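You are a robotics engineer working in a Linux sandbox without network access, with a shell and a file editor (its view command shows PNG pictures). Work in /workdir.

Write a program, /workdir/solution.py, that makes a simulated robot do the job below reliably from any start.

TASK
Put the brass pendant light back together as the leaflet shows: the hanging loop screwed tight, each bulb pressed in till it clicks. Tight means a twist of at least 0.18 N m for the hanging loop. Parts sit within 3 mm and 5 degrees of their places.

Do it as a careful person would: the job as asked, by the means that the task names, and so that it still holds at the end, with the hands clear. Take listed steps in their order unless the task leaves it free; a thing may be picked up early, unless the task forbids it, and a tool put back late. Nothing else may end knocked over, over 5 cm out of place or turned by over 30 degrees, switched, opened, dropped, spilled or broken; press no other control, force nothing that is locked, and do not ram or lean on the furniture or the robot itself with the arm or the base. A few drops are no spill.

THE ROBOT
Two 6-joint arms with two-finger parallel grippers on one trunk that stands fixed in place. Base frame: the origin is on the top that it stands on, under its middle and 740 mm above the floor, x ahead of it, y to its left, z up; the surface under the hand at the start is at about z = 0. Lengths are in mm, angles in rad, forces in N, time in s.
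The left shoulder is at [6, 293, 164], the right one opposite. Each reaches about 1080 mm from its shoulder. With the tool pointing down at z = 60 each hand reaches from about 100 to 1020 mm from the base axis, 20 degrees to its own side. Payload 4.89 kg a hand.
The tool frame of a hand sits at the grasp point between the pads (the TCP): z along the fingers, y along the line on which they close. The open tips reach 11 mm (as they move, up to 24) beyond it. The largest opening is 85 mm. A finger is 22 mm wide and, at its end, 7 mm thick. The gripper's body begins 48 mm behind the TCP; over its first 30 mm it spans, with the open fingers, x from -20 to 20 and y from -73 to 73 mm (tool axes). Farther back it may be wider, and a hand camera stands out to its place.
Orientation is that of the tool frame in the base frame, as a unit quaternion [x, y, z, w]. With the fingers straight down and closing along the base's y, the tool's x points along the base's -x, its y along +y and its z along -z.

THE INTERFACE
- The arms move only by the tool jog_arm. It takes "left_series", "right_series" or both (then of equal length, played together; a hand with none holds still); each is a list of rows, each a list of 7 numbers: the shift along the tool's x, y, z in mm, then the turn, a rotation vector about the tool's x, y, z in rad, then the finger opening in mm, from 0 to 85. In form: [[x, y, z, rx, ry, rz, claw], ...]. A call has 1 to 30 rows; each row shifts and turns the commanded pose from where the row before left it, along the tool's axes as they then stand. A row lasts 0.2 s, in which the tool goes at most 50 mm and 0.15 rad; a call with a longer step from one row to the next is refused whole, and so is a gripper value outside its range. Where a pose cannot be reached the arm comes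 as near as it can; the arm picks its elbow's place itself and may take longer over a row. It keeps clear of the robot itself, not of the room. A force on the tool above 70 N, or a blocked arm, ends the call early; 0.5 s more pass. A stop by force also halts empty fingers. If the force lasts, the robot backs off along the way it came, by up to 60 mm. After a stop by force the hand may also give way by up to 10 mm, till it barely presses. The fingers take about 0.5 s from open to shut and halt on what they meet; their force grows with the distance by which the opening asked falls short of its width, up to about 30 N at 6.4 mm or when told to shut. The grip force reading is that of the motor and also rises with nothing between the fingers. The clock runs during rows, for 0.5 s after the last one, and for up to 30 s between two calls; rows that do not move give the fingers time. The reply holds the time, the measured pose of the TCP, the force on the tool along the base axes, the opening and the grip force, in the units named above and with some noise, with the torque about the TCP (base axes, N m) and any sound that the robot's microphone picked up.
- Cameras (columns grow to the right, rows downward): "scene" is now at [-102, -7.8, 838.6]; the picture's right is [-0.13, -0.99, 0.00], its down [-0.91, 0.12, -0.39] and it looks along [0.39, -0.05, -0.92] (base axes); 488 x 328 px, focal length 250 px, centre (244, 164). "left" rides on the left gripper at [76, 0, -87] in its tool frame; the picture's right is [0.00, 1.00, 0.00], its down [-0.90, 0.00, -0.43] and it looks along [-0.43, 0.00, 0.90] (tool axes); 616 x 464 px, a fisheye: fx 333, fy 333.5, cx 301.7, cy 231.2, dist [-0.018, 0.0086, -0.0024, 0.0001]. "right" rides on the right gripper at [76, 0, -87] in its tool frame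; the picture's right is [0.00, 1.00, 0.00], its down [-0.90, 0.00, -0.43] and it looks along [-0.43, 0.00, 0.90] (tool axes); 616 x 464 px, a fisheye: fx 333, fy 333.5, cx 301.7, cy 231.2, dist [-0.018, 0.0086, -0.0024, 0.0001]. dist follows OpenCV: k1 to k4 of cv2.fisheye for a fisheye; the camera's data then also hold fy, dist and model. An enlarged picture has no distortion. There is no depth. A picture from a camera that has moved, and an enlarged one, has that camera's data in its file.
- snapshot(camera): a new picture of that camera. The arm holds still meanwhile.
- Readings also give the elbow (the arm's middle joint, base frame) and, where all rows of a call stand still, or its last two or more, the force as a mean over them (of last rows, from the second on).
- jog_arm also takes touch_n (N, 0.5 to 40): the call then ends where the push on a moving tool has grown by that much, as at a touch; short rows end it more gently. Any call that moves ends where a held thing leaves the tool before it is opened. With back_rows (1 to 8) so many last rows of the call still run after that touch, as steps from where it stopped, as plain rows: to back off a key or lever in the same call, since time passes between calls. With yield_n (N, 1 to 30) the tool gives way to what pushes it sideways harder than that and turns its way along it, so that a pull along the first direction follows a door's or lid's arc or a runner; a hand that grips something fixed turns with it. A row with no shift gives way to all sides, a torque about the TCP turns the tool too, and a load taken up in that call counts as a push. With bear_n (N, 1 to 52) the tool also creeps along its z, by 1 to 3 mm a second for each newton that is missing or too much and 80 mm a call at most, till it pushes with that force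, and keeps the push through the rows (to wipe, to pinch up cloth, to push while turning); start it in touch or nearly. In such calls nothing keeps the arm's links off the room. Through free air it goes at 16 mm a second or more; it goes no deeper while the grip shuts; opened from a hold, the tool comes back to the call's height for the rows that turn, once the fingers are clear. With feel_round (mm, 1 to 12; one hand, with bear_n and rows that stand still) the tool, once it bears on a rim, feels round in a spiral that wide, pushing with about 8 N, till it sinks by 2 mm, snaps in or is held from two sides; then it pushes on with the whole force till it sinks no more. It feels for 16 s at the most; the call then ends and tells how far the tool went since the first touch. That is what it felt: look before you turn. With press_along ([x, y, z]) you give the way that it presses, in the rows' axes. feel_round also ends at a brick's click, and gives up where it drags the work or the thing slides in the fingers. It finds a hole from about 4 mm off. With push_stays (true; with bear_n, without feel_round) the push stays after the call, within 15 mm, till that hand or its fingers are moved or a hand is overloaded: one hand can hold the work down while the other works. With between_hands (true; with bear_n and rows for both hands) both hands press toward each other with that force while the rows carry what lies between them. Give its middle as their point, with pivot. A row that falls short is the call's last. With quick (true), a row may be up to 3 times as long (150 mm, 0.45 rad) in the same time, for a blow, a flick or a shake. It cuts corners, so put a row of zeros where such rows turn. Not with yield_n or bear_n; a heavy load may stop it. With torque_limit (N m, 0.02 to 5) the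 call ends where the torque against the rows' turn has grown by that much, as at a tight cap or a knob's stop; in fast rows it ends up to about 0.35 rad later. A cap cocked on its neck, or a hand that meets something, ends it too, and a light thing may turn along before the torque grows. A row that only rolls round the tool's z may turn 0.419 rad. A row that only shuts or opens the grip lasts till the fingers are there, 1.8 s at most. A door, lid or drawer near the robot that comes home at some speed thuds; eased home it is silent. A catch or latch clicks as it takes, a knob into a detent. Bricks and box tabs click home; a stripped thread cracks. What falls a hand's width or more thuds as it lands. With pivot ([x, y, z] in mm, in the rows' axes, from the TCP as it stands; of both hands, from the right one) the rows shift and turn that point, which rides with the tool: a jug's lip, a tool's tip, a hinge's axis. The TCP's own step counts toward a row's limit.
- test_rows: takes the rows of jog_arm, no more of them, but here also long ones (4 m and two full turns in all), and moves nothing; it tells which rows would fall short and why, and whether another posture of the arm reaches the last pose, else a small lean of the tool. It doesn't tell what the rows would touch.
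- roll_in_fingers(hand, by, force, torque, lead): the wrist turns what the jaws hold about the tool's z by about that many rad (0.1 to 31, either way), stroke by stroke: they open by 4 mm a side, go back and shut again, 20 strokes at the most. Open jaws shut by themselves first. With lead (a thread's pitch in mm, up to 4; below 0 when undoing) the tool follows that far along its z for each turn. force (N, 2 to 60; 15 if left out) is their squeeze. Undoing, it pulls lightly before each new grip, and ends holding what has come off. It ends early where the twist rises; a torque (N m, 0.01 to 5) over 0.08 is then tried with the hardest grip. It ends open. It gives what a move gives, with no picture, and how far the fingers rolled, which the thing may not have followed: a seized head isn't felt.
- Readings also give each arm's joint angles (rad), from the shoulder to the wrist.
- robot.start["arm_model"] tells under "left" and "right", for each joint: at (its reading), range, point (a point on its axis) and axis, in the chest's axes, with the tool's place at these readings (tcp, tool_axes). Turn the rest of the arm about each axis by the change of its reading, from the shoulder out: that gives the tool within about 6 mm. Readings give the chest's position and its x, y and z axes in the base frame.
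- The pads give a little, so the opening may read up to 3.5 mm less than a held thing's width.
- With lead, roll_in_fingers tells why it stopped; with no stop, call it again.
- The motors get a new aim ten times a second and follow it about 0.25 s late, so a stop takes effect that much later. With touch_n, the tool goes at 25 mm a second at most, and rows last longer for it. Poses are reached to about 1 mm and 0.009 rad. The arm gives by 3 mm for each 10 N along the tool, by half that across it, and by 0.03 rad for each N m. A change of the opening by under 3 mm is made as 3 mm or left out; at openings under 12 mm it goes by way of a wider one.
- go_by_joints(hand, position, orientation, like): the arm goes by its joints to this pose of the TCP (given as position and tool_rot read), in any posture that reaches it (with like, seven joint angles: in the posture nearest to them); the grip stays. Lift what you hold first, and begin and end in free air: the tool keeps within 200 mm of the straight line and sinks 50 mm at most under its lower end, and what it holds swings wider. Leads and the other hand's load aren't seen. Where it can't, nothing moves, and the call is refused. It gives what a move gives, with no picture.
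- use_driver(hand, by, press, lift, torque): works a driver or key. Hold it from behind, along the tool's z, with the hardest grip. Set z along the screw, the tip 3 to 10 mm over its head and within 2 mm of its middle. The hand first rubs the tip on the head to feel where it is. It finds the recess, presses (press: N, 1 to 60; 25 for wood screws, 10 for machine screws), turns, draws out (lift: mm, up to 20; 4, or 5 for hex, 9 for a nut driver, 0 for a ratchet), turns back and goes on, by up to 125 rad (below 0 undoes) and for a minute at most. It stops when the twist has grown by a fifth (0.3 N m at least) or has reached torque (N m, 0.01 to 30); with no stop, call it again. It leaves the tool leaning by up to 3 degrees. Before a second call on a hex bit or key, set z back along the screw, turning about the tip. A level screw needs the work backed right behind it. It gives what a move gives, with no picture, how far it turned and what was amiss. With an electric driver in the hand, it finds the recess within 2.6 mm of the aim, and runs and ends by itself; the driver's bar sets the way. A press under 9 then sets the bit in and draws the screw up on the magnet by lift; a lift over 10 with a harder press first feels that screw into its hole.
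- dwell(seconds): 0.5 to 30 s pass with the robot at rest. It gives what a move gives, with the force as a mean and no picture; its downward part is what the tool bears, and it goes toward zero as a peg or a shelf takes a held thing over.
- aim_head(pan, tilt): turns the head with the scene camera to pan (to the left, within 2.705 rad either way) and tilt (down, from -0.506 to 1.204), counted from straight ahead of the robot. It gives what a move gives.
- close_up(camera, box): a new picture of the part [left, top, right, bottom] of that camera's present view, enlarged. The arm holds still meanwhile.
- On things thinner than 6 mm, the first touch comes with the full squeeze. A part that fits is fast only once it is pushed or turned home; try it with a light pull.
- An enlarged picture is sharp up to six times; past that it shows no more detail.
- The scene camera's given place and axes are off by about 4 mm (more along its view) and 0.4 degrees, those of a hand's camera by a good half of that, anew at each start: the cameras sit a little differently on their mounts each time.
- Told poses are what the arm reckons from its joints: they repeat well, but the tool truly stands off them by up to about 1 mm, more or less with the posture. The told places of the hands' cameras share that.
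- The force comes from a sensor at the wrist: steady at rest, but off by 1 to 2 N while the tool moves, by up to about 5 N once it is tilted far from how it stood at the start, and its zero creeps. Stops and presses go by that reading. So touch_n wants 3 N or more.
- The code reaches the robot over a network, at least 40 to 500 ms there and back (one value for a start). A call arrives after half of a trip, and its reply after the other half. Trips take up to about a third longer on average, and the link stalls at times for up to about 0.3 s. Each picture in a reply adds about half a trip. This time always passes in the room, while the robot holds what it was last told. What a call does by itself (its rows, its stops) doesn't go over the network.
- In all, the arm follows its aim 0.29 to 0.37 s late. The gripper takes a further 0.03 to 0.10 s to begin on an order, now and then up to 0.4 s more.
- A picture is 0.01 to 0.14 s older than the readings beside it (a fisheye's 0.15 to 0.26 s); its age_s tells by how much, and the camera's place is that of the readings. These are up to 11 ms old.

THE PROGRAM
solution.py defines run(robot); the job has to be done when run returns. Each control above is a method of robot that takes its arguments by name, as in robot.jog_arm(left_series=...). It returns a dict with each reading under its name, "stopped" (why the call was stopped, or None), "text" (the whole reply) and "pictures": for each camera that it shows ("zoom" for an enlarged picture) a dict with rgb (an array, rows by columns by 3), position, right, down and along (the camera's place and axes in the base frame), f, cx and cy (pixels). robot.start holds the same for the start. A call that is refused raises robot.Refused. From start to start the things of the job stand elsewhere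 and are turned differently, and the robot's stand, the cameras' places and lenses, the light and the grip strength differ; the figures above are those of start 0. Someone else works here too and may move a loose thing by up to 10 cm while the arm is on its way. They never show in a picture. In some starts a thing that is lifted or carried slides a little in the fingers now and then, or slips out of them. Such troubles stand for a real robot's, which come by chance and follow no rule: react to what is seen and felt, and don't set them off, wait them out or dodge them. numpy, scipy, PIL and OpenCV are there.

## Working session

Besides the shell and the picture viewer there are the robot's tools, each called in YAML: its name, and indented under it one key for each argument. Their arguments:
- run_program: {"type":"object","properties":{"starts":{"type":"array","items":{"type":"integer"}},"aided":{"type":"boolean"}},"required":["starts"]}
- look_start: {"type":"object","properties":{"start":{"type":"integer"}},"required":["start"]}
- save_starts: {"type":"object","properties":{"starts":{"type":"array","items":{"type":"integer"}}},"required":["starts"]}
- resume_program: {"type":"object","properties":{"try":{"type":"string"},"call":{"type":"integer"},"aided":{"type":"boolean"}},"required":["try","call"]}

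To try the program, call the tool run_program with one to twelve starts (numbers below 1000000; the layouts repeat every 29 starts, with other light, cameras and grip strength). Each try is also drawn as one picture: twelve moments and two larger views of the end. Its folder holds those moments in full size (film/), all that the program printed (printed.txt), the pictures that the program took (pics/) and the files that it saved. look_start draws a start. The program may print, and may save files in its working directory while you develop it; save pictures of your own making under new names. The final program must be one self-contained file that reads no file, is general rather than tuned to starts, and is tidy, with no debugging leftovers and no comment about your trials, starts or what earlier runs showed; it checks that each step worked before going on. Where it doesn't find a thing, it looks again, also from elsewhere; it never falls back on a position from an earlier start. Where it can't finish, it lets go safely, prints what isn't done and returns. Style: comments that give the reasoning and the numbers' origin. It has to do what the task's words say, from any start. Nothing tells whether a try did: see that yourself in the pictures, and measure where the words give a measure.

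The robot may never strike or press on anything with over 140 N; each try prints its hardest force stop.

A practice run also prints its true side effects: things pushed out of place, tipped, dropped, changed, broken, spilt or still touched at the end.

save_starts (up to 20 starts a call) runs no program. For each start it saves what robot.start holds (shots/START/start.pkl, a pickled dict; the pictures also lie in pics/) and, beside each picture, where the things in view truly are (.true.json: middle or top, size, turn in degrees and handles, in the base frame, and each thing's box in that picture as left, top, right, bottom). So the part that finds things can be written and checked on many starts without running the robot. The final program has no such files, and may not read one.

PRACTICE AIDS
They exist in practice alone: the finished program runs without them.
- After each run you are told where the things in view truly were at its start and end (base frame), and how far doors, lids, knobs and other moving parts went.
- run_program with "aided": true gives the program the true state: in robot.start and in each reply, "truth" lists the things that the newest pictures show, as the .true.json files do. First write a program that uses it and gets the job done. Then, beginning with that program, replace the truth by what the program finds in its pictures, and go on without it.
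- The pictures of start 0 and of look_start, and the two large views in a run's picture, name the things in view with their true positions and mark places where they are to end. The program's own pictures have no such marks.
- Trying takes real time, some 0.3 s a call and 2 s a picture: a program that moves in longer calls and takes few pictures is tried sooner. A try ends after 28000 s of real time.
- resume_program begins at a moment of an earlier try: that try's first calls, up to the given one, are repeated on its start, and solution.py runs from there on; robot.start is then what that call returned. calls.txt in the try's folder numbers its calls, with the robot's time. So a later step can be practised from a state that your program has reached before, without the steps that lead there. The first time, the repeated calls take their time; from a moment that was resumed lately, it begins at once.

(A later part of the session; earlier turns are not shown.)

run_program:
  starts: [58,61,63,64,66,67,69,70,71,75,76,77]
  aided: true

```text
start 58: the program ran to its end; ended at 998 s after 421 calls; force stops 0; side effects: none; picture: runs/031_start58/film.png
truly, at the start (base frame, mm): amber glass dish middle [175.0, 182.0, 7.0], turned -167.0 degrees; candle sleeve middle [363.0, 157.0, 22.0], turned 113.0 degrees; frosted glass shade middle [388.0, -252.0, 50.0], turned 69.0 degrees; amber glass dish middle [394.0, -69.0, 7.0], turned -169.0 degrees; candle sleeve middle [160.0, -72.0, 22.0], turned 37.0 degrees; frosted glass shade middle [489.0, -217.0, 50.0], turned 60.0 degrees; amber glass dish middle [370.0, 90.0, 7.0], turned 93.0 degrees; candle sleeve middle [302.0, 313.0, 22.0], turned 0.0 degrees; frosted glass shade middle [251.0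, -202.0, 50.0], turned 109.0 degrees; blue glass column middle [363.0, -163.0, 35.0], turned -120.0 degrees; candle bulb middle [210.0, -483.0, 10.0], turned -15.0 degrees; candle bulb middle [237.0, -350.0, 10.0], turned 65.0 degrees; candle bulb middle [-25.0, -189.0, 10.0], turned 143.0 degrees; hanging loop middle [315.0, -378.0, 9.0], turned -99.0 degrees; leaflet middle [544.0, 154.0, 133.0], turned -91.0 degrees; bulb rack middle [180.0, -335.0, 7.0], turned -90.0 degrees
truly, at the end (base frame, mm): amber glass dish middle [356.0, -80.0, 73.0], turned 179.0 degrees; candle sleeve middle [198.0, -171.0, 93.0], turned 54.0 degrees; frosted glass shade middle [199.0, -171.0, 121.0], turned 100.0 degrees; amber glass dish middle [198.0, -170.0, 73.0], turned 116.0 degrees; candle sleeve middle [355.0, -80.0, 93.0], turned 21.0 degrees; frosted glass shade middle [198.0, 12.0, 121.0], turned 105.0 degrees; amber glass dish middle [198.0, 11.0, 73.0], turned 78.0 degrees; candle sleeve middle [198.0, 11.0, 93.0], turned -60.0 degrees; frosted glass shade middle [356.0, -80.0, 121.0], turned 139.0 degrees; blue glass column middle [250.0, -80.0, 97.0], turned -90.0 degrees; brass collar middle [251.0, -80.0, 142.0], turned -33.0 degrees; candle bulb middle [198.0, -171.0, 131.0], turned -50.0 degrees; candle bulb middle [355.0, -80.0, 131.0], turned -8.0 degrees; candle bulb middle [198.0, 11.0, 131.0], turned 69.0 degrees; hanging loop middle [250.0, -80.0, 176.0], turned 159.0 degrees
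Trying again: the hand cannot get to the candle bulb in this way.
The pendant light is together again.

start 61: the program ran to its end; ended at 1012 s after 425 calls; force stops 0; side effects: none; picture: runs/031_start61/film.png
truly, at the start (base frame, mm): amber glass dish middle [299.0, 422.0, 7.0], turned 152.0 degrees; candle sleeve middle [229.0, 291.0, 22.0], turned 32.0 degrees; frosted glass shade middle [415.0, 22.0, 50.0], turned -159.0 degrees; amber glass dish middle [169.0, 105.0, 7.0], turned -180.0 degrees; candle sleeve middle [344.0, 215.0, 22.0], turned -4.0 degrees; frosted glass shade middle [421.0, -80.0, 50.0], turned 109.0 degrees; amber glass dish middle [362.0, 287.0, 7.0], turned -60.0 degrees; candle sleeve middle [456.0, 438.0, 22.0], turned -147.0 degrees; frosted glass shade middle [333.0, -329.0, 50.0], turned 85.0 degrees; blue glass column middle [220.0, 11.0, 35.0], turned 117.0 degrees; brass collar middle [262.0, 226.0, 10.0], turned 130.0 degrees; candle bulb middle [139.0, -276.0, 10.0], turned -116.0 degrees; candle bulb middle [142.0, -130.0, 10.0], turned -130.0 degrees; candle bulb middle [487.0, -260.0, 10.0], turned -8.0 degrees; hanging loop middle [143.0, -75.0, 9.0], turned 64.0 degrees; leaflet middle [596.0, 404.0, 133.0], turned -89.0 degrees
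truly, at the end (base frame, mm): amber glass dish middle [248.0, -21.0, 73.0], turned 77.0 degrees; candle sleeve middle [248.0, -21.0, 93.0], turned 18.0 degrees; frosted glass shade middle [406.0, 70.0, 121.0], turned -130.0 degrees; amber glass dish middle [406.0, 70.0, 73.0], turned -180.0 degrees; candle sleeve middle [405.0, 70.0, 93.0], turned -20.0 degrees; frosted glass shade middle [247.0, 162.0, 121.0], turned 139.0 degrees; amber glass dish middle [248.0, 161.0, 73.0], turned -120.0 degrees; candle sleeve middle [247.0, 161.0, 93.0], turned 168.0 degrees; frosted glass shade middle [247.0, -22.0, 121.0], turned 145.0 degrees; blue glass column middle [301.0, 70.0, 97.0], turned 132.0 degrees; brass collar middle [300.0, 70.0, 142.0], turned -92.0 degrees; candle bulb middle [247.0, -21.0, 131.0], turned -133.0 degrees; candle bulb middle [248.0, 161.0, 131.0], turned -121.0 degrees; candle bulb middle [405.0, 70.0, 131.0], turned 59.0 degrees; hanging loop middle [300.0, 70.0, 176.0], turned -50.0 degrees; leaflet middle [596.0, 404.0, 133.0], turned -89.0 degrees
Trying again: the brass collar is not between the fingers.
Trying again: the brass collar has been moved.
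The pendant light is together again.

start 63: the program ran to its end; ended at 1118 s after 431 calls; force stops 0; side effects: none; picture: runs/031_start63/film.png
truly, at the start (base frame, mm): amber glass dish middle [79.0, 117.0, 7.0], turned 115.0 degrees; candle sleeve middle [406.0, -72.0, 22.0], turned -41.0 degrees; frosted glass shade middle [449.0, -150.0, 50.0], turned 65.0 degrees; amber glass dish middle [331.0, 206.0, 7.0], turned 112.0 degrees; candle sleeve middle [250.0, 326.0, 22.0], turned 72.0 degrees; frosted glass shade middle [260.0, -169.0, 50.0], turned -104.0 degrees; amber glass dish middle [138.0, 275.0, 7.0], turned 80.0 degrees; candle sleeve middle [228.0, 235.0, 22.0], turned -153.0 degrees; frosted glass shade middle [267.0, -333.0, 50.0], turned 60.0 degrees; blue glass column middle [295.0, 38.0, 35.0], turned -63.0 degrees; brass collar middle [464.0, -50.0, 10.0], turned -152.0 degrees; candle bulb middle [341.0, -168.0, 10.0], turned -139.0 degrees; candle bulb middle [39.0, -253.0, 10.0], turned 167.0 degrees; candle bulb middle [594.0, -298.0, 10.0], turned 141.0 degrees; hanging loop middle [155.0, -82.0, 9.0], turned 71.0 degrees; leaflet middle [487.0, 275.0, 133.0], turned -90.0 degrees
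truly, at the end (base frame, mm): amber glass dish middle [198.0, 11.0, 73.0], turned 116.0 degrees; candle sleeve middle [355.0, -80.0, 93.0], turned -41.0 degrees; frosted glass shade middle [198.0, -170.0, 121.0], turned 79.0 degrees; amber glass dish middle [356.0, -80.0, 73.0], turned 84.0 degrees; candle sleeve middle [198.0, -171.0, 93.0], turned 89.0 degrees; frosted glass shade middle [356.0, -80.0, 121.0], turned -44.0 degrees; amber glass dish middle [198.0, -170.0, 73.0], turned 157.0 degrees; candle sleeve middle [198.0, 11.0, 93.0], turned 132.0 degrees; frosted glass shade middle [199.0, 11.0, 121.0], turned 75.0 degrees; blue glass column middle [251.0, -80.0, 97.0], turned -78.0 degrees; brass collar middle [250.0, -79.0, 142.0], turned -167.0 degrees; candle bulb middle [355.0, -80.0, 131.0], turned 15.0 degrees; candle bulb middle [198.0, -171.0, 131.0], turned 3.0 degrees; candle bulb middle [198.0, 11.0, 131.0], turned -112.0 degrees; hanging loop middle [250.0, -80.0, 176.0], turned 24.0 degrees; leaflet middle [487.0, 275.0, 133.0], turned -90.0 degrees
Trying again: the amber glass dish slipped out of the fingers.
The pendant light is together again.

start 64: the program ran to its end; ended at 1290 s after 472 calls; force stops 0; side effects: none; picture: runs/031_start64/film.png
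truly, at the start (base frame, mm): amber glass dish middle [368.0, 45.0, 7.0], turned 123.0 degrees; candle sleeve middle [417.0, -260.0, 22.0], turned -21.0 degrees; frosted glass shade middle [317.0, -261.0, 50.0], turned 155.0 degrees; amber glass dish middle [97.0, 276.0, 7.0], turned 66.0 degrees; candle sleeve middle [500.0, -110.0, 22.0], turned 175.0 degrees; frosted glass shade middle [523.0, -273.0, 50.0], turned 68.0 degrees; amber glass dish middle [257.0, 188.0, 7.0], turned 122.0 degrees; candle sleeve middle [363.0, 125.0, 22.0], turned -144.0 degrees; frosted glass shade middle [328.0, -392.0, 50.0], turned -29.0 degrees; blue glass column middle [185.0, -61.0, 35.0], turned -91.0 degrees; brass collar middle [422.0, 146.0, 10.0], turned 89.0 degrees; candle bulb middle [154.0, -165.0, 10.0], turned -61.0 degrees; candle bulb middle [88.0, -201.0, 10.0], turned -160.0 degrees; candle bulb middle [23.0, -268.0, 10.0], turned -175.0 degrees; hanging loop middle [374.0, -501.0, 9.0], turned -117.0 degrees; leaflet middle [599.0, 170.0, 133.0], turned -90.0 degrees
truly, at the end (base frame, mm): amber glass dish middle [405.0, -130.0, 73.0], turned 109.0 degrees; candle sleeve middle [248.0, -221.0, 93.0], turned -6.0 degrees; frosted glass shade middle [248.0, -39.0, 121.0], turned -156.0 degrees; amber glass dish middle [248.0, -221.0, 73.0], turned 142.0 degrees; candle sleeve middle [248.0, -39.0, 93.0], turned 175.0 degrees; frosted glass shade middle [405.0, -130.0, 121.0], turned -129.0 degrees; amber glass dish middle [248.0, -39.0, 73.0], turned 112.0 degrees; candle sleeve middle [405.0, -130.0, 93.0], turned -159.0 degrees; frosted glass shade middle [248.0, -221.0, 121.0], turned 16.0 degrees; blue glass column middle [300.0, -129.0, 97.0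], turned -107.0 degrees; brass collar middle [300.0, -129.0, 142.0], turned 74.0 degrees; candle bulb middle [405.0, -130.0, 131.0], turned -98.0 degrees; candle bulb middle [248.0, -39.0, 131.0], turned -148.0 degrees; candle bulb middle [248.0, -221.0, 131.0], turned -39.0 degrees; hanging loop middle [300.0, -130.0, 176.0], turned 140.0 degrees
Trying again: the right hand was stopped in row 4 (right hand): the held thing left the tool; the commanded pose is now the measured one.
The pendant light is together again.

start 66: the program ran to its end; ended at 988 s after 418 calls; force stops 0; side effects: none; picture: runs/031_start66/film.png
truly, at the start (base frame, mm): amber glass dish middle [193.0, 161.0, 7.0], turned 25.0 degrees; candle sleeve middle [346.0, 176.0, 22.0], turned 163.0 degrees; frosted glass shade middle [562.0, -136.0, 50.0], turned -37.0 degrees; amber glass dish middle [188.0, 279.0, 7.0], turned -125.0 degrees; candle sleeve middle [392.0, 138.0, 22.0], turned 164.0 degrees; frosted glass shade middle [480.0, 34.0, 50.0], turned 14.0 degrees; amber glass dish middle [289.0, 513.0, 7.0], turned -77.0 degrees; candle sleeve middle [428.0, 346.0, 22.0], turned 72.0 degrees; frosted glass shade middle [338.0, -197.0, 50.0], turned -57.0 degrees; blue glass column middle [397.0, -19.0, 35.0], turned 0.0 degrees; brass collar middle [376.0, 280.0, 10.0], turned 61.0 degrees; candle bulb middle [475.0, -211.0, 10.0], turned -81.0 degrees; candle bulb middle [158.0, -251.0, 10.0], turned 90.0 degrees; candle bulb middle [375.0, -97.0, 10.0], turned 85.0 degrees; hanging loop middle [540.0, -283.0, 9.0], turned -104.0 degrees; leaflet middle [599.0, 370.0, 133.0], turned -90.0 degrees
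truly, at the end (base frame, mm): amber glass dish middle [406.0, 70.0, 73.0], turned 146.0 degrees; candle sleeve middle [405.0, 70.0, 93.0], turned 149.0 degrees; frosted glass shade middle [247.0, 161.0, 121.0], turned 9.0 degrees; amber glass dish middle [248.0, -20.0, 73.0], turned -111.0 degrees; candle sleeve middle [248.0, 161.0, 93.0], turned -165.0 degrees; frosted glass shade middle [406.0, 71.0, 121.0], turned 44.0 degrees; amber glass dish middle [248.0, 161.0, 73.0], turned -166.0 degrees; candle sleeve middle [248.0, -21.0, 93.0], turned 22.0 degrees; frosted glass shade middle [248.0, -20.0, 121.0], turned -28.0 degrees; blue glass column middle [300.0, 70.0, 97.0], turned 14.0 degrees; brass collar middle [300.0, 70.0, 142.0], turned 30.0 degrees; candle bulb middle [248.0, 161.0, 131.0], turned -122.0 degrees; candle bulb middle [247.0, -21.0, 131.0], turned 32.0 degrees; candle bulb middle [405.0, 70.0, 131.0], turned 17.0 degrees; hanging loop middle [300.0, 70.0, 176.0], turned 122.0 degrees; leaflet middle [599.0, 370.0, 133.0], turned -90.0 degrees
Trying again: the candle bulb has to be taken in another way.
Trying again: the hand cannot get to the candle bulb in this way.
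Trying again: the candle bulb has been moved.
The pendant light is together again.

start 67: the program ran to its end; ended at 2382 s after 1324 calls; force stops 0; side effects: none; picture: runs/031_start67/film.png
truly, at the start (base frame, mm): amber glass dish middle [305.0, 274.0, 7.0], turned 113.0 degrees; candle sleeve middle [109.0, 105.0, 22.0], turned -97.0 degrees; frosted glass shade middle [324.0, -373.0, 50.0], turned 162.0 degrees; amber glass dish middle [201.0, 16.0, 7.0], turned 45.0 degrees; candle sleeve middle [35.0, 310.0, 22.0], turned -49.0 degrees; frosted glass shade middle [414.0, -305.0, 50.0], turned -5.0 degrees; amber glass dish middle [280.0, 389.0, 7.0], turned 47.0 degrees; candle sleeve middle [357.0, 135.0, 22.0], turned 28.0 degrees; frosted glass shade middle [497.0, -89.0, 50.0], turned 61.0 degrees; blue glass column middle [381.0, 66.0, 35.0], turned -72.0 degrees; brass collar middle [391.0, 244.0, 10.0], turned 118.0 degrees; candle bulb middle [213.0, -104.0, 10.0], turned 0.0 degrees; candle bulb middle [464.0, -211.0, 10.0], turned -24.0 degrees; candle bulb middle [529.0, -324.0, 10.0], turned -49.0 degrees; hanging loop middle [345.0, -164.0, 9.0], turned 6.0 degrees; leaflet middle [562.0, 300.0, 133.0], turned -99.0 degrees
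truly, at the end (base frame, mm): amber glass dish middle [305.0, 274.0, 7.0], turned 113.0 degrees; candle sleeve middle [109.0, 105.0, 22.0], turned -97.0 degrees; frosted glass shade middle [324.0, -373.0, 50.0], turned 162.0 degrees; amber glass dish middle [201.0, 16.0, 7.0], turned 45.0 degrees; candle sleeve middle [35.0, 310.0, 22.0], turned -49.0 degrees; frosted glass shade middle [414.0, -305.0, 50.0], turned -5.0 degrees; amber glass dish middle [280.0, 389.0, 7.0], turned 47.0 degrees; candle sleeve middle [357.0, 135.0, 22.0], turned 28.0 degrees; frosted glass shade middle [497.0, -89.0, 50.0], turned 61.0 degrees; blue glass column middle [300.0, -29.0, 97.0], turned -76.0 degrees; brass collar middle [301.0, -30.0, 142.0], turned 74.0 degrees; candle bulb middle [213.0, -104.0, 10.0], turned 0.0 degrees; candle bulb middle [464.0, -211.0, 10.0], turned -24.0 degrees; hanging loop middle [300.0, -30.0, 176.0], turned 160.0 degrees; leaflet middle [562.0, 300.0, 133.0], turned -99.0 degrees
Trying again: the blue glass column is not between the fingers.
Trying again: the blue glass column has been moved.
Trying again: the hanging loop is not seen down on the collar.
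Trying again: the hanging loop is not on the rod.
Trying again: no hanging loop was found.
Stopped: the hanging loop could not be fitted.
Not done: hanging loop (1), amber glass dish (3), candle sleeve (3), candle bulb (3), frosted glass shade (3).

start 69: the program ran to its end; ended at 1049 s after 426 calls; force stops 0; side effects: none; picture: runs/031_start69/film.png
truly, at the start (base frame, mm): amber glass dish middle [304.0, 42.0, 7.0], turned -57.0 degrees; candle sleeve middle [455.0, -273.0, 22.0], turned 76.0 degrees; frosted glass shade middle [529.0, -290.0, 50.0], turned 14.0 degrees; amber glass dish middle [167.0, 53.0, 7.0], turned -117.0 degrees; candle sleeve middle [338.0, 248.0, 22.0], turned -133.0 degrees; frosted glass shade middle [336.0, -256.0, 50.0], turned -21.0 degrees; amber glass dish middle [182.0, 233.0, 7.0], turned 157.0 degrees; candle sleeve middle [288.0, 149.0, 22.0], turned -129.0 degrees; frosted glass shade middle [468.0, -426.0, 50.0], turned 144.0 degrees; blue glass column middle [404.0, 74.0, 35.0], turned 150.0 degrees; brass collar middle [420.0, 144.0, 10.0], turned -44.0 degrees; candle bulb middle [449.0, -335.0, 10.0], turned 51.0 degrees; candle bulb middle [221.0, -184.0, 10.0], turned 49.0 degrees; candle bulb middle [351.0, -365.0, 10.0], turned -5.0 degrees; hanging loop middle [150.0, -179.0, 9.0], turned -78.0 degrees; leaflet middle [599.0, 170.0, 133.0], turned -90.0 degrees
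truly, at the end (base frame, mm): amber glass dish middle [248.0, -221.0, 73.0], turned -177.0 degrees; candle sleeve middle [248.0, -39.0, 93.0], turned 122.0 degrees; frosted glass shade middle [248.0, -221.0, 121.0], turned 30.0 degrees; amber glass dish middle [248.0, -39.0, 73.0], turned -132.0 degrees; candle sleeve middle [248.0, -221.0, 93.0], turned 121.0 degrees; frosted glass shade middle [247.0, -39.0, 121.0], turned 8.0 degrees; amber glass dish middle [405.0, -130.0, 73.0], turned 142.0 degrees; candle sleeve middle [405.0, -130.0, 93.0], turned -144.0 degrees; frosted glass shade middle [404.0, -129.0, 121.0], turned -171.0 degrees; blue glass column middle [300.0, -130.0, 97.0], turned 120.0 degrees; brass collar middle [300.0, -129.0, 142.0], turned -74.0 degrees; candle bulb middle [248.0, -221.0, 131.0], turned -58.0 degrees; candle bulb middle [248.0, -39.0, 131.0], turned 16.0 degrees; candle bulb middle [405.0, -130.0, 131.0], turned -2.0 degrees; hanging loop middle [300.0, -130.0, 176.0], turned 157.0 degrees
Trying again: the amber glass dish is not between the fingers.
Trying again: the amber glass dish has been moved.
Trying again: the amber glass dish has to be taken in another way.
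The pendant light is together again.

start 70: the program ran to its end; ended at 947 s after 408 calls; force stops 0; side effects: none; picture: runs/031_start70/film.png
truly, at the start (base frame, mm): amber glass dish middle [508.0, 41.0, 7.0], turned 69.0 degrees; candle sleeve middle [207.0, 535.0, 22.0], turned -52.0 degrees; frosted glass shade middle [359.0, -260.0, 50.0], turned -24.0 degrees; amber glass dish middle [379.0, 207.0, 7.0], turned -164.0 degrees; candle sleeve middle [363.0, 331.0, 22.0], turned -130.0 degrees; frosted glass shade middle [307.0, -17.0, 50.0], turned 138.0 degrees; amber glass dish middle [33.0, 188.0, 7.0], turned -134.0 degrees; candle sleeve middle [176.0, 160.0, 22.0], turned -150.0 degrees; frosted glass shade middle [341.0, -116.0, 50.0], turned -25.0 degrees; blue glass column middle [243.0, 418.0, 35.0], turned 9.0 degrees; brass collar middle [317.0, 470.0, 10.0], turned 60.0 degrees; candle bulb middle [173.0, -260.0, 10.0], turned 114.0 degrees; candle bulb middle [159.0, -131.0, 10.0], turned -48.0 degrees; candle bulb middle [194.0, 80.0, 10.0], turned 150.0 degrees; hanging loop middle [440.0, -210.0, 9.0], turned 3.0 degrees; leaflet middle [559.0, 425.0, 133.0], turned -90.0 degrees
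truly, at the end (base frame, mm): amber glass dish middle [248.0, -20.0, 73.0], turned 69.0 degrees; candle sleeve middle [248.0, -21.0, 93.0], turned -112.0 degrees; frosted glass shade middle [248.0, 162.0, 121.0], turned 36.0 degrees; amber glass dish middle [248.0, 161.0, 73.0], turned -179.0 degrees; candle sleeve middle [248.0, 161.0, 93.0], turned -176.0 degrees; frosted glass shade middle [405.0, 70.0, 121.0], turned 152.0 degrees; amber glass dish middle [406.0, 70.0, 73.0], turned -103.0 degrees; candle sleeve middle [405.0, 71.0, 93.0], turned -149.0 degrees; frosted glass shade middle [248.0, -20.0, 121.0], turned -10.0 degrees; blue glass column middle [300.0, 70.0, 97.0], turned 9.0 degrees; brass collar middle [300.0, 70.0, 142.0], turned 0.0 degrees; candle bulb middle [405.0, 70.0, 131.0], turned 7.0 degrees; candle bulb middle [248.0, 161.0, 131.0], turned -114.0 degrees; candle bulb middle [248.0, -21.0, 131.0], turned 125.0 degrees; hanging loop middle [300.0, 70.0, 176.0], turned 56.0 degrees; leaflet middle [559.0, 425.0, 133.0], turned -90.0 degrees
The pendant light is together again.

start 71: the program ran to its end; ended at 1225 s after 431 calls; force stops 0; side effects: none; picture: runs/031_start71/film.png
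truly, at the start (base frame, mm): amber glass dish middle [193.0, 130.0, 7.0], turned 141.0 degrees; candle sleeve middle [232.0, 228.0, 22.0], turned -146.0 degrees; frosted glass shade middle [483.0, -32.0, 50.0], turned 69.0 degrees; amber glass dish middle [380.0, 50.0, 7.0], turned -76.0 degrees; candle sleeve middle [181.0, -53.0, 22.0], turned 142.0 degrees; frosted glass shade middle [242.0, -223.0, 50.0], turned 73.0 degrees; amber glass dish middle [320.0, 178.0, 7.0], turned -73.0 degrees; candle sleeve middle [68.0, 176.0, 22.0], turned -36.0 degrees; frosted glass shade middle [341.0, -141.0, 50.0], turned 20.0 degrees; blue glass column middle [87.0, 56.0, 35.0], turned -9.0 degrees; brass collar middle [166.0, 319.0, 10.0], turned -15.0 degrees; candle bulb middle [113.0, -9.0, 10.0], turned -64.0 degrees; candle bulb middle [486.0, -298.0, 10.0], turned 4.0 degrees; candle bulb middle [-15.0, -212.0, 10.0], turned -73.0 degrees; hanging loop middle [26.0, -105.0, 9.0], turned -100.0 degrees; leaflet middle [486.0, 330.0, 133.0], turned -90.0 degrees
truly, at the end (base frame, mm): amber glass dish middle [148.0, -71.0, 73.0], turned 22.0 degrees; candle sleeve middle [305.0, 20.0, 93.0], turned -177.0 degrees; frosted glass shade middle [148.0, -70.0, 121.0], turned 99.0 degrees; amber glass dish middle [305.0, 20.0, 73.0], turned 179.0 degrees; candle sleeve middle [148.0, -71.0, 93.0], turned 157.0 degrees; frosted glass shade middle [306.0, 21.0, 121.0], turned 103.0 degrees; amber glass dish middle [148.0, 112.0, 73.0], turned -103.0 degrees; candle sleeve middle [148.0, 111.0, 93.0], turned -51.0 degrees; frosted glass shade middle [148.0, 111.0, 121.0], turned 49.0 degrees; blue glass column middle [200.0, 20.0, 97.0], turned 67.0 degrees; brass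 collar middle [200.0, 20.0, 142.0], turned 30.0 degrees; candle bulb middle [148.0, 111.0, 131.0], turned -3.0 degrees; candle bulb middle [147.0, -71.0, 131.0], turned -1.0 degrees; candle bulb middle [305.0, 20.0, 131.0], turned 2.0 degrees; hanging loop middle [200.0, 20.0, 176.0], turned 159.0 degrees; leaflet middle [486.0, 330.0, 133.0], turned -90.0 degrees
Trying again: the hand cannot get to where the candle bulb is to be put down.
The pendant light is together again.

start 75: the program ran to its end; ended at 1043 s after 415 calls; force stops 0; side effects: none; picture: runs/031_start75/film.png
truly, at the start (base frame, mm): amber glass dish middle [335.0, 83.0, 7.0], turned 98.0 degrees; candle sleeve middle [336.0, 270.0, 22.0], turned 35.0 degrees; frosted glass shade middle [163.0, -136.0, 50.0], turned 92.0 degrees; amber glass dish middle [134.0, 127.0, 7.0], turned 170.0 degrees; candle sleeve middle [314.0, 207.0, 22.0], turned 122.0 degrees; frosted glass shade middle [606.0, -366.0, 50.0], turned -15.0 degrees; amber glass dish middle [141.0, 297.0, 7.0], turned -175.0 degrees; candle sleeve middle [376.0, 188.0, 22.0], turned -52.0 degrees; frosted glass shade middle [609.0, -487.0, 50.0], turned -35.0 degrees; blue glass column middle [354.0, -287.0, 35.0], turned -129.0 degrees; brass collar middle [525.0, -38.0, 10.0], turned -29.0 degrees; candle bulb middle [358.0, -27.0, 10.0], turned 109.0 degrees; candle bulb middle [434.0, -469.0, 10.0], turned 150.0 degrees; candle bulb middle [366.0, -451.0, 10.0], turned 65.0 degrees; hanging loop middle [590.0, -269.0, 9.0], turned 55.0 degrees; leaflet middle [537.0, 225.0, 133.0], turned -88.0 degrees
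truly, at the end (base frame, mm): amber glass dish middle [405.0, -130.0, 73.0], turned 86.0 degrees; candle sleeve middle [405.0, -130.0, 93.0], turned -10.0 degrees; frosted glass shade middle [248.0, -39.0, 121.0], turned 92.0 degrees; amber glass dish middle [248.0, -39.0, 73.0], turned 170.0 degrees; candle sleeve middle [248.0, -39.0, 93.0], turned 92.0 degrees; frosted glass shade middle [405.0, -130.0, 121.0], turned 30.0 degrees; amber glass dish middle [248.0, -221.0, 73.0], turned -102.0 degrees; candle sleeve middle [248.0, -221.0, 93.0], turned -141.0 degrees; frosted glass shade middle [248.0, -221.0, 121.0], turned -2.0 degrees; blue glass column middle [300.0, -130.0, 97.0], turned -99.0 degrees; brass collar middle [300.0, -130.0, 142.0], turned -50.0 degrees; candle bulb middle [248.0, -221.0, 131.0], turned -18.0 degrees; candle bulb middle [248.0, -39.0, 131.0], turned -137.0 degrees; candle bulb middle [405.0, -130.0, 131.0], turned -121.0 degrees; hanging loop middle [300.0, -130.0, 176.0], turned 36.0 degrees; leaflet middle [537.0, 225.0, 133.0], turned -88.0 degrees
Trying again: the right hand was stopped in row 4 (right hand): the held thing left the tool; the commanded pose is now the measured one.
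The pendant light is together again.

start 76: the program ran to its end; ended at 1104 s after 414 calls; force stops 0; side effects: none; picture: runs/031_start76/film.png
truly, at the start (base frame, mm): amber glass dish middle [318.0, 26.0, 7.0], turned -16.0 degrees; candle sleeve middle [301.0, 93.0, 22.0], turned -6.0 degrees; frosted glass shade middle [206.0, -206.0, 50.0], turned 86.0 degrees; amber glass dish middle [448.0, -91.0, 7.0], turned -22.0 degrees; candle sleeve middle [205.0, -72.0, 22.0], turned 176.0 degrees; frosted glass shade middle [409.0, -496.0, 50.0], turned 107.0 degrees; amber glass dish middle [235.0, 289.0, 7.0], turned 12.0 degrees; candle sleeve middle [184.0, 67.0, 22.0], turned 49.0 degrees; frosted glass shade middle [644.0, -413.0, 50.0], turned 114.0 degrees; blue glass column middle [123.0, 56.0, 35.0], turned 1.0 degrees; brass collar middle [426.0, 6.0, 10.0], turned -64.0 degrees; candle bulb middle [380.0, -268.0, 10.0], turned -14.0 degrees; candle bulb middle [470.0, -171.0, 10.0], turned 170.0 degrees; candle bulb middle [402.0, -601.0, 10.0], turned 126.0 degrees; hanging loop middle [504.0, -236.0, 9.0], turned -161.0 degrees; leaflet middle [575.0, 193.0, 133.0], turned -93.0 degrees
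truly, at the end (base frame, mm): amber glass dish middle [248.0, -221.0, 73.0], turned -76.0 degrees; candle sleeve middle [405.0, -130.0, 93.0], turned -21.0 degrees; frosted glass shade middle [249.0, -221.0, 121.0], turned 87.0 degrees; amber glass dish middle [248.0, -39.0, 73.0], turned -51.0 degrees; candle sleeve middle [247.0, -39.0, 93.0], turned 179.0 degrees; frosted glass shade middle [405.0, -130.0, 121.0], turned 166.0 degrees; amber glass dish middle [405.0, -130.0, 73.0], turned -18.0 degrees; candle sleeve middle [248.0, -221.0, 93.0], turned -11.0 degrees; frosted glass shade middle [248.0, -39.0, 121.0], turned 175.0 degrees; blue glass column middle [300.0, -130.0, 97.0], turned -44.0 degrees; brass collar middle [300.0, -131.0, 142.0], turned -32.0 degrees; candle bulb middle [247.0, -221.0, 131.0], turned -1.0 degrees; candle bulb middle [247.0, -39.0, 131.0], turned -135.0 degrees; candle bulb middle [405.0, -130.0, 131.0], turned -29.0 degrees; hanging loop middle [300.0, -130.0, 176.0], turned 174.0 degrees
Trying again: the candle bulb has to be taken in another way.
The pendant light is together again.

start 77: the program ran to its end; ended at 1023 s after 440 calls; force stops 0; side effects: none; picture: runs/031_start77/film.png
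truly, at the start (base frame, mm): amber glass dish middle [371.0, 186.0, 7.0], turned -18.0 degrees; candle sleeve middle [192.0, -9.0, 22.0], turned 70.0 degrees; frosted glass shade middle [154.0, -103.0, 50.0], turned 61.0 degrees; amber glass dish middle [293.0, 22.0, 7.0], turned -117.0 degrees; candle sleeve middle [237.0, -116.0, 22.0], turned 29.0 degrees; frosted glass shade middle [534.0, -177.0, 50.0], turned -92.0 degrees; amber glass dish middle [392.0, -40.0, 7.0], turned -57.0 degrees; candle sleeve middle [282.0, 289.0, 22.0], turned -77.0 degrees; frosted glass shade middle [321.0, -344.0, 50.0], turned -54.0 degrees; blue glass column middle [118.0, 191.0, 35.0], turned -65.0 degrees; brass collar middle [238.0, 217.0, 10.0], turned -58.0 degrees; candle bulb middle [390.0, -247.0, 10.0], turned -122.0 degrees; candle bulb middle [206.0, -265.0, 10.0], turned -143.0 degrees; candle bulb middle [456.0, -458.0, 10.0], turned -101.0 degrees; hanging loop middle [466.0, -289.0, 9.0], turned -98.0 degrees; leaflet middle [559.0, 154.0, 133.0], turned -87.0 degrees
truly, at the end (base frame, mm): amber glass dish middle [405.0, -130.0, 73.0], turned -47.0 degrees; candle sleeve middle [247.0, -40.0, 93.0], turned 130.0 degrees; frosted glass shade middle [405.0, -130.0, 121.0], turned 46.0 degrees; amber glass dish middle [248.0, -221.0, 73.0], turned -117.0 degrees; candle sleeve middle [248.0, -221.0, 93.0], turned 0.0 degrees; frosted glass shade middle [248.0, -39.0, 121.0], turned -62.0 degrees; amber glass dish middle [248.0, -39.0, 73.0], turned -71.0 degrees; candle sleeve middle [405.0, -130.0, 93.0], turned -122.0 degrees; frosted glass shade middle [247.0, -221.0, 121.0], turned 0.0 degrees; blue glass column middle [300.0, -130.0, 97.0], turned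 -50.0 degrees; brass collar middle [300.0, -130.0, 142.0], turned -89.0 degrees; candle bulb middle [405.0, -130.0, 131.0], turned 72.0 degrees; candle bulb middle [247.0, -39.0, 131.0], turned -159.0 degrees; candle bulb middle [247.0, -221.0, 131.0], turned 153.0 degrees; hanging loop middle [300.0, -130.0, 176.0], turned 113.0 degrees
Trying again: something is in the way where the candle bulb is to be put down.
The pendant light is together again.
```

```bash
cd /workdir/runs; grep -B14 -A14 -m1 "not seen down" 031_start67/log.txt | cut -c1-330; echo; grep -h "seat loop" 0{27,29,31}_*/log.txt | cut -c16-110; grep -l "leant" 031*/log.txt
```

```text
 115  234.2       jog_ r {'touch_n': 5.0} at [ 343.7 -152.4   30. ] F [-0.4 -0.5  0.6] w 40.3 |  []
 116  234.2    rest loop [ 344.4 -162.6    9.2] moved [0.2 0.4 0. ] yaw -84 (0) share 0.51 reach 4 true-est [ 0.6 -1.4 -0.2] tilt 107 yaw 6.0
 117  237.5   gripped w 25.5 (25.9) gap 6.9
 118  239.6       jog_ r {'touch_n': 12.0} at [ 343.4 -152.4   55.5] F [ 0.2 -0.6 -0.2] w 25.5 |  []
 122  247.6    held loop moved [-0.3  0.  -0.1] lean -92.1 (0.0) share 0.55 true-est [ 0.1 -0.5  1.2] tilt 1 yaw -14.0
 123  252.7   lined up peg None yaw 75 gap 6.4 miss [ 0.1 -0.3]
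 124  256.1       jog_ r {'touch_n': 12.0} at [304.2 -13.4 166. ] F [-0.3 -4.6 -0.6] w 25.5 | stopped in row 12 (right hand): TOUCH; the []
 124  256.1   lowered to [ 0.1 -0.1 -0.4]
 127  261.2   holds_fast True [-0.3 -0.4 -4.9]
 130  266.4 STEP loop
 136  284.2       jog_ l {'touch_n': 5.0} at [300.7 -30.4 186.2] F [0.  0.  0.8] w 50.0 |  []
 138  350.3       roll l {'by': 16, 'force': 25, 'torque': 0.32, 'lead': 1.5} at [299.3 -30.4 181.8] F [-0.2  0.1  0.1] w 38.9 |  ['fingers rolled: 16.005', 'strokes: 7']
 139  410.7       roll l {'by': 16, 'force': 25, 'torque': 0.32, 'lead': 1.5} at [300.7 -30.4 178.8] F [0.3 0.2 0.5] w 38.9 | the twist at the wrist rose to the torque asked for ['fingers rolled: 12.235', 'strokes: 7', 'stopped: the twist at the wrist rose to the torque asked for']
 142  414.6    seat loop [0.  0.  4.2] share 0.26 true-est [ 0.2 -0.7  0.6] tilt 0 yaw 157.0
 142  414.6 TROUBLE in step : the hanging loop is not seen down on the collar
 142  414.6 RECOVER
 142  414.6 STEP loop
 145  421.0       jog_ l {'touch_n': 5.0} at [301.4 -30.4 185.7] F [ 0.5 -0.2  1. ] w 49.6 |  []
 148  427.8 TROUBLE in step : the hanging loop is not on the rod
 148  427.8 RECOVER
 148  427.8 SURVEY
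 196  499.1   lamp [300.3 -29.8   0. ] 0.001 missing ['loop'] rack [ 228.  -287.3    0. ] leaflet [465.2 312.2   0. ] (15s) ['shade[496. -89.]', 'shade[ 412. -306.]', 'shade[ 324. -374.]', 'sleeve[108. 103.]', 'sleeve[358. 134.]', 'sleeve[ 32. 311.]', 'bulb[ 462. -211.]', 'bulb[ 527. -324.]', 'bulb[ 211. -104.]', 'dish[201.  15.
 199  514.5    seat loop [ 0.   0.  14.3] share 0.20 true-est [-0.3 -0.2 -6.4] tilt 0 yaw 160.0
 202  517.6    seat loop [ 0.   0.  -3.5] share 0.21 true-est [-0.3 -0.2 -6.4] tilt 0 yaw 160.0
 202  517.6 STEP loop
 202  517.6 TROUBLE in next_move : no hanging loop was found
 202  517.6 RECOVER
 202  517.6 SURVEY
 252  594.6   lamp [300.3 -29.8   0. ] 0.001 missing ['loop'] rack [ 228.8 -283.2    0. ] leaflet [465.2 312.2   0. ] (16s) ['shade[496. -89.]', 'shade[ 412. -306.]', 'shade[ 324. -374.]', 'sleeve[108. 103.]', 'sleeve[358. 134.]', 'sleeve[ 32. 311.]', 'bulb[ 462. -211.]', 'bulb[ 527. -324.]', 'bulb[ 211. -104.]', 'dish[201.  15.

seat loop 0.2 share 0.34 true-est [-1.2 -0.   0.6] tilt 0 yaw -119.0
seat loop -1.7 share 0.39 true-est [-0.6 -0.4  0.6] tilt 0 yaw 40.0
seat loop 1.5 share 0.38 true-est [-0.2 -0.4  0.6] tilt 0 yaw 48.0
seat loop 0.8 share 0.38 true-est [-0.6  0.2  0.6] tilt 0 yaw -47.0
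seat loop -2.9 share 0.37 true-est [-1.6 -0.3  0.6] tilt 0 yaw 46.0
seat loop -1.5 share 0.45 true-est [-0.7 -0.3  0.6] tilt 0 yaw 92.0
seat loop -0.6 share 0.41 true-est [-1.3 -0.6  0.6] tilt 0 yaw 107.0
seat loop -0.4 share 0.37 true-est [-1.  -0.4  0.6] tilt 0 yaw 50.0
seat loop 0.3 share 0.42 true-est [-0.1 -0.2  0.6] tilt 0 yaw 40.0
seat loop 2.8 share 0.35 true-est [-0.4 -0.3  0.6] tilt 0 yaw 126.0
seat loop 2.0 share 0.35 true-est [-0.4 -0.8  0.6] tilt 0 yaw 136.0
seat loop -0.9 share 0.53 true-est [-0.2  0.   0.6] tilt 0 yaw -71.0
seat loop 1.0 share 0.43 true-est [-1.1 -0.5  0.6] tilt 0 yaw 10.0
seat loop [ 0.   0.  -1.8] share 0.55 true-est [-0.6 -0.3  0.6] tilt 0 yaw 159.0
seat loop [0.  0.  1.5] share 0.43 true-est [-0.1 -0.2  0.6] tilt 0 yaw -50.0
seat loop [ 0.   0.  -0.5] share 0.39 true-est [-0.7 -0.9  0.6] tilt 0 yaw 24.0
seat loop [0.  0.  2.2] share 0.38 true-est [-0.9 -0.2  0.6] tilt 0 yaw 140.0
seat loop [0.  0.  0.2] share 0.53 true-est [-1.1 -0.6  0.6] tilt 0 yaw 122.0
seat loop [0.  0.  4.2] share 0.26 true-est [ 0.2 -0.7  0.6] tilt 0 yaw 157.0
seat loop [ 0.   0.  14.3] share 0.20 true-est [-0.3 -0.2 -6.4] tilt 0 yaw 160.0
seat loop [ 0.   0.  -3.5] share 0.21 true-est [-0.3 -0.2 -6.4] tilt 0 yaw 160.0
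seat loop [0.  0.  8.3] share 0.20 true-est [-0.3 -0.2 -6.4] tilt 0 yaw 160.0
seat loop [ 0.   0.  -7.3] share 0.23 true-est [-0.3 -0.2 -6.4] tilt 0 yaw 160.0
seat loop [ 0.   0.  12.6] share 0.20 true-est [-0.3 -0.2 -6.4] tilt 0 yaw 160.0
seat loop [ 0.  0. -1.] share 0.19 true-est [-0.3 -0.2 -6.4] tilt 0 yaw 160.0
seat loop [ 0.   0.  -4.4] share 0.18 true-est [-0.3 -0.2 -6.4] tilt 0 yaw 160.0
seat loop [ 0.   0.  -3.5] share 0.20 true-est [-0.3 -0.2 -6.4] tilt 0 yaw 160.0
seat loop [0.  0.  4.7] share 0.18 true-est [-0.3 -0.2 -6.4] tilt 0 yaw 160.0
seat loop [ 0.   0.  -3.9] share 0.22 true-est [-0.3 -0.2 -6.4] tilt 0 yaw 160.0
seat loop [0.  0.  9.4] share 0.18 true-est [-0.3 -0.2 -6.4] tilt 0 yaw 160.0
seat loop [ 0.   0.  -3.5] share 0.22 true-est [-0.3 -0.2 -6.4] tilt 0 yaw 160.0
seat loop [ 0.   0.  12.3] share 0.17 true-est [-0.3 -0.2 -6.4] tilt 0 yaw 160.0
seat loop [ 0.   0.  -3.3] share 0.19 true-est [-0.3 -0.2 -6.4] tilt 0 yaw 160.0
seat loop [0.  0.  6.6] share 0.18 true-est [-0.3 -0.2 -6.4] tilt 0 yaw 160.0
seat loop [ 0.   0.  -3.3] share 0.21 true-est [-0.3 -0.2 -6.4] tilt 0 yaw 160.0
seat loop [ 0.   0.  12.7] share 0.20 true-est [-0.3 -0.2 -6.4] tilt 0 yaw 160.0
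seat loop [ 0.   0.  -3.2] share 0.20 true-est [-0.3 -0.2 -6.4] tilt 0 yaw 160.0
seat loop [0.  0.  6.2] share 0.18 true-est [-0.3 -0.2 -6.4] tilt 0 yaw 160.0
seat loop [ 0.   0.  -7.3] share 0.24 true-est [-0.3 -0.2 -6.4] tilt 0 yaw 160.0
seat loop [ 0.   0.  -4.1] share 0.16 true-est [-0.3 -0.2 -6.4] tilt 0 yaw 160.0
seat loop [ 0.   0.  -3.3] share 0.21 true-est [-0.3 -0.2 -6.4] tilt 0 yaw 160.0
seat loop [ 0.   0.  11.6] share 0.19 true-est [-0.3 -0.2 -6.4] tilt 0 yaw 160.0
seat loop [ 0.   0.  -2.8] share 0.21 true-est [-0.3 -0.2 -6.4] tilt 0 yaw 160.0
seat loop [ 0.   0.  -3.1] share 0.18 true-est [-0.3 -0.2 -6.4] tilt 0 yaw 160.0
seat loop [ 0.   0.  -3.8] share 0.22 true-est [-0.3 -0.2 -6.4] tilt 0 yaw 160.0
seat loop [0.  0.  6.7] share 0.19 true-est [-0.3 -0.2 -6.4] tilt 0 yaw 160.0
seat loop [ 0.   0.  -2.6] share 0.21 true-est [-0.3 -0.2 -6.4] tilt 0 yaw 160.0
seat loop [0.  0.  9.5] share 0.18 true-est [-0.3 -0.2 -6.4] tilt 0 yaw 160.0
seat loop [ 0.   0.  -3.3] share 0.21 true-est [-0.3 -0.2 -6.4] tilt 0 yaw 160.0
seat loop [ 0.   0.  -7.4] share 0.21 true-est [-0.3 -0.2 -6.4] tilt 0 yaw 160.0
seat loop [ 0.   0.  -2.2] share 0.21 true-est [-0.3 -0.2 -6.4] tilt 0 yaw 160.0
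seat loop [ 0.   0.  -2.6] share 0.18 true-est [-0.3 -0.2 -6.4] tilt 0 yaw 160.0
seat loop [ 0.   0.  -2.8] share 0.22 true-est [-0.3 -0.2 -6.4] tilt 0 yaw 160.0
seat loop [ 0.   0.  -5.2] share 0.19 true-est [-0.3 -0.2 -6.4] tilt 0 yaw 160.0
seat loop [ 0.   0.  -2.8] share 0.21 true-est [-0.3 -0.2 -6.4] tilt 0 yaw 160.0
seat loop [0. 0. 9.] share 0.18 true-est [-0.3 -0.2 -6.4] tilt 0 yaw 160.0
seat loop [ 0.   0.  -3.1] share 0.21 true-est [-0.3 -0.2 -6.4] tilt 0 yaw 160.0
seat loop [ 0.  0. -7.] share 0.17 true-est [-0.3 -0.2 -6.4] tilt 0 yaw 160.0
seat loop [ 0.   0.  -7.3] share 0.25 true-est [-0.3 -0.2 -6.4] tilt 0 yaw 160.0
seat loop [ 0.   0.  16.9] share 0.18 true-est [-0.3 -0.2 -6.4] tilt 0 yaw 160.0
seat loop [ 0.   0.  -3.7] share 0.20 true-est [-0.3 -0.2 -6.4] tilt 0 yaw 160.0
seat loop [0.  0.  2.1] share 0.36 true-est [-0.6 -0.3  0.6] tilt 0 yaw 157.0
seat loop [ 0.   0.  -0.9] share 0.34 true-est [-0.2 -0.4  0.6] tilt 0 yaw 56.0
seat loop [0.  0.  1.6] share 0.40 true-est [ 0.3 -0.1  0.6] tilt 0 yaw 159.0
seat loop [ 0.   0.  -0.7] share 0.47 true-est [-1.  -0.3  0.6] tilt 0 yaw 36.0
seat loop [ 0.   0.  -0.8] share 0.44 true-est [-0.2  0.5  0.6] tilt 0 yaw 174.0
seat loop [0.  0.  1.1] share 0.45 true-est [-0.2 -0.4  0.6] tilt 0 yaw 113.0
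031_start58/log.txt
```

```bash
cd /workdir/runs; grep -B7 -A6 "something is in the way" 031_start77/log.txt | cut -c1-220; echo; grep -h -B3 "cannot get to" 031*/log.txt 029*/log.txt | grep -v " rest " | cut -c1-300; grep -h "holds_fast" 031*/log.txt 029*/log.txt | cut -c13- | sort | cut -c1-40 | tr '\n' ';'
```

```text
  76  148.6       jog_ r {'touch_n': 5.0} at [ 212.6 -268.9   30.8] F [-0.6  0.   0.2] w 33.1 |  []
  77  148.6    rest bulb [ 206.7 -264.5    9.6] moved [-0.   0.6  0. ] yaw 37 (-0) share 0.51 reach 4 true-est [-0.7 -0.5  0.4] tilt 90 yaw -143.0
  78  150.9   gripped w 18.7 (19.1) gap 6.3
  79  153.0       jog_ r {'touch_n': 12.0} at [ 213.1 -269.    54.7] F [-0.4  0.2 -1.8] w 18.7 |  []
  80  154.5   put_down
  81  154.5    held bulb moved [-0.1  0.  -0.1] lean 74.9 (0.0) share 0.68 true-est [ 0.2 -1.   0.4] tilt 90 yaw 128.0
  84  163.4       jog_ r {'touch_n': 5.0} at [ 341.9 -461.2  115.9] F [-0.3  0.1 -0.8] w 18.7 | stopped in row 10 (right hand): TOUCH; the []
  85  164.7 TROUBLE in put_down : something is in the way where the candle bulb is to be put down
  85  164.7 RECOVER
  85  164.7   put_down
  86  164.7    held bulb moved [0. 0. 0.] lean 74.9 (0.0) share 0.62 true-est [-1.  -0.2  0.4] tilt 90 yaw 60.0
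  89  179.5       jog_ r {'touch_n': 5.0} at [ 301.2 -542.3   34.4] F [-0.5  0.1 -1.4] w 18.7 |  []
  90  181.0       jog_ r {'touch_n': 5.0} at [ 301.2 -542.2   30.7] F [-0.7  0.  -0.6] w 18.7 | stopped in row 5 (right hand): TOUCH; the  []
  93  186.0   laid [ 300.  -540.     9.6] rise 0.00

 293  702.3    test_rows right hand would fall short: row 14, 15, 16, 17, 18, 19, 20, 21, 22, 23, 24, 25, 26, 27, 28, 29, 30 (row 14: the arm would meet the robot's body; short by 7.0 mm and 0.0 rad; another posture of the arm reaches the last pose)
 294  702.3    test_rows right hand would fall short: row 14, 15, 16, 17, 18, 19, 20, 21, 22, 23, 24, 25, 26, 27, 28, 29, 30 (row 14: the arm would meet the robot's body; short by 32.0 mm and 0.0 rad; another posture of the arm reaches the last pose)
 294  702.3    no travel right [ 241.5 -354.9  140. ]
 294  702.3 TROUBLE in reach : the hand cannot get to the candle bulb in this way
--
 307  755.1    test_rows right hand would fall short: row 11, 12, 13, 14, 15, 16, 17, 18, 19, 20, 21, 22, 23, 24 (row 11: the arm would meet the robot's body; short by 5.0 mm and 0.0 rad; another posture of the arm reaches the last pose)
 307  755.1    no travel right [ 177.6 -252.9  140. ]
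 307  755.1 TROUBLE in reach : the hand cannot get to the candle bulb in this way
--
  87  204.5    test_rows left hand would fall short: row 3, 4, 5, 6, 7, 8, 9, 10, 11, 12, 13, 14, 15, 16, 17, 18, 19, 20, 21, 22, 23, 24, 25, 26, 27, 28, 29, 30 (row 3: the arm would meet the other arm; short by 37.0 mm and 0.0 rad; another posture of the arm reaches the last pose)
  88  204.5    test_rows left hand would fall short: row 3 (row 3: the arm would meet the other arm; short by 38.0 mm and 0.052 rad; another posture of the arm reaches the last pose)
  88  204.5    no travel left [ 383.4 -265.9  158.6]
  88  204.5 TROUBLE in put_down : the hand cannot get to where the candle bulb is to be put down
--
 290  671.7    test_rows right hand would fall short: row 28, 29, 30 (row 28: the arm would meet the robot's body; short by 4.0 mm and 0.0 rad; no clear posture reaches the last pose from here; it does with the tool turned by [-0.175, -0.07, -0.175] rad about the base axes)
 290  671.7    no travel right [ 208.8 -168.4  140. ]
 290  671.7 TROUBLE in reach : the hand cannot get to the candle bulb in this way
--
 296  679.6    test_rows right hand would fall short: row 13, 14, 25, 26, 27, 28, 29, 30 (row 13: the arm would meet the robot's body; short by 5.0 mm and 0.105 rad; no clear posture reaches the last pose from here)
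 297  679.6    test_rows right hand would fall short: row 14, 15, 16, 17, 18, 19, 20, 21, 22, 23, 24, 25, 26, 27, 28, 29, 30 (row 14: the arm would meet the robot's body; short by 6.0 mm and 0.035 rad; no clear posture reaches the last pose from here)
 297  679.6    no travel right [ 139.3 -313.8  140. ]
 297  679.6 TROUBLE in reach : the hand cannot get to the candle bulb in this way
--
 347  801.4    test_rows right hand would fall short: row 12, 13, 14, 25, 26, 27, 28, 29, 30 (row 12: the arm would meet the robot's body; short by 3.0 mm and 0.052 rad; no clear posture reaches the last pose from here)
 348  801.4    test_rows right hand would fall short: row 14, 15, 16, 17, 18, 19, 20, 21, 22, 23, 24, 25, 26, 27, 28, 29, 30 (row 14: the arm would meet the robot's body; short by 6.0 mm and 0.035 rad; no clear posture reaches the last pose from here)
 348  801.4    no travel right [ 139.2 -314.   140. ]
 348  801.4 TROUBLE in reach : the hand cannot get to the candle bulb in this way
--
 402  971.6    test_rows right hand would fall short: row 13, 14, 15, 16, 17, 18, 19, 20, 21, 22, 23, 24, 25, 26, 27, 28, 29, 30 (row 13: the arm would meet the robot's body; short by 3.0 mm and 0.087 rad; no clear posture reaches the last pose from here)
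 403  971.6    test_rows right hand would fall short: row 15, 16, 17, 18, 19, 20, 21, 22, 23, 24, 25, 26, 27, 28, 29, 30 (row 15: the arm would meet the robot's body; short by 9.0 mm and 0.07 rad; no clear posture reaches the last pose from here)
 403  971.6    no travel right [ -40.6 -339.3  140. ]
 403  971.6 TROUBLE in reach : the hand cannot get to the candle bulb in this way
--
 408  978.4    test_rows right hand would fall short: row 24, 25, 26, 27, 28, 29, 30 (row 24: the arm would meet the robot's body; short by 7.0 mm and 0.0 rad; no clear posture reaches the last pose from here)
 408  978.4    no travel right [ -61.6 -339.1  140. ]
 408  978.4 TROUBLE in reach : the hand cannot get to the candle bulb in this way
  holds_fast False [-0.3 -0.7 -0.2];  holds_fast True [  0.    0.7 -11.1];  holds_fast True [  0.4   1.6 -10.5];  holds_fast True [ -5.8  -3.3 -10.7];  holds_fast True [ 0.1  0.5 -9.2];  holds_fast True [ 0.2  0.4 -9.4];  holds_fast True [ 0.5  0.2 -5.7];  holds_fast True [-0.2 -3.2 -7.2];  holds_fast True [-0.3 -0.4 -3.7];  holds_fast True [-0.3 -0.4 -4.9];  holds_fast True [-0.4  0.  -5. ];  holds_fast True [-0.6 -0.7 -4. ];  holds_fast True [-0.7 -1.4 -3.6];  holds_fast True [-0.7 -1.5 -9.7];  holds_fast True [-0.8  0.2 -4.4];  holds_fast True [-0.9 -0.4 -4.8];  holds_fast True [-1.2 -3.5 -9.1];  holds_fast True [-1.3  0.1 -4.2];  holds_fast True [-4.   3.3 -9.4];
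```

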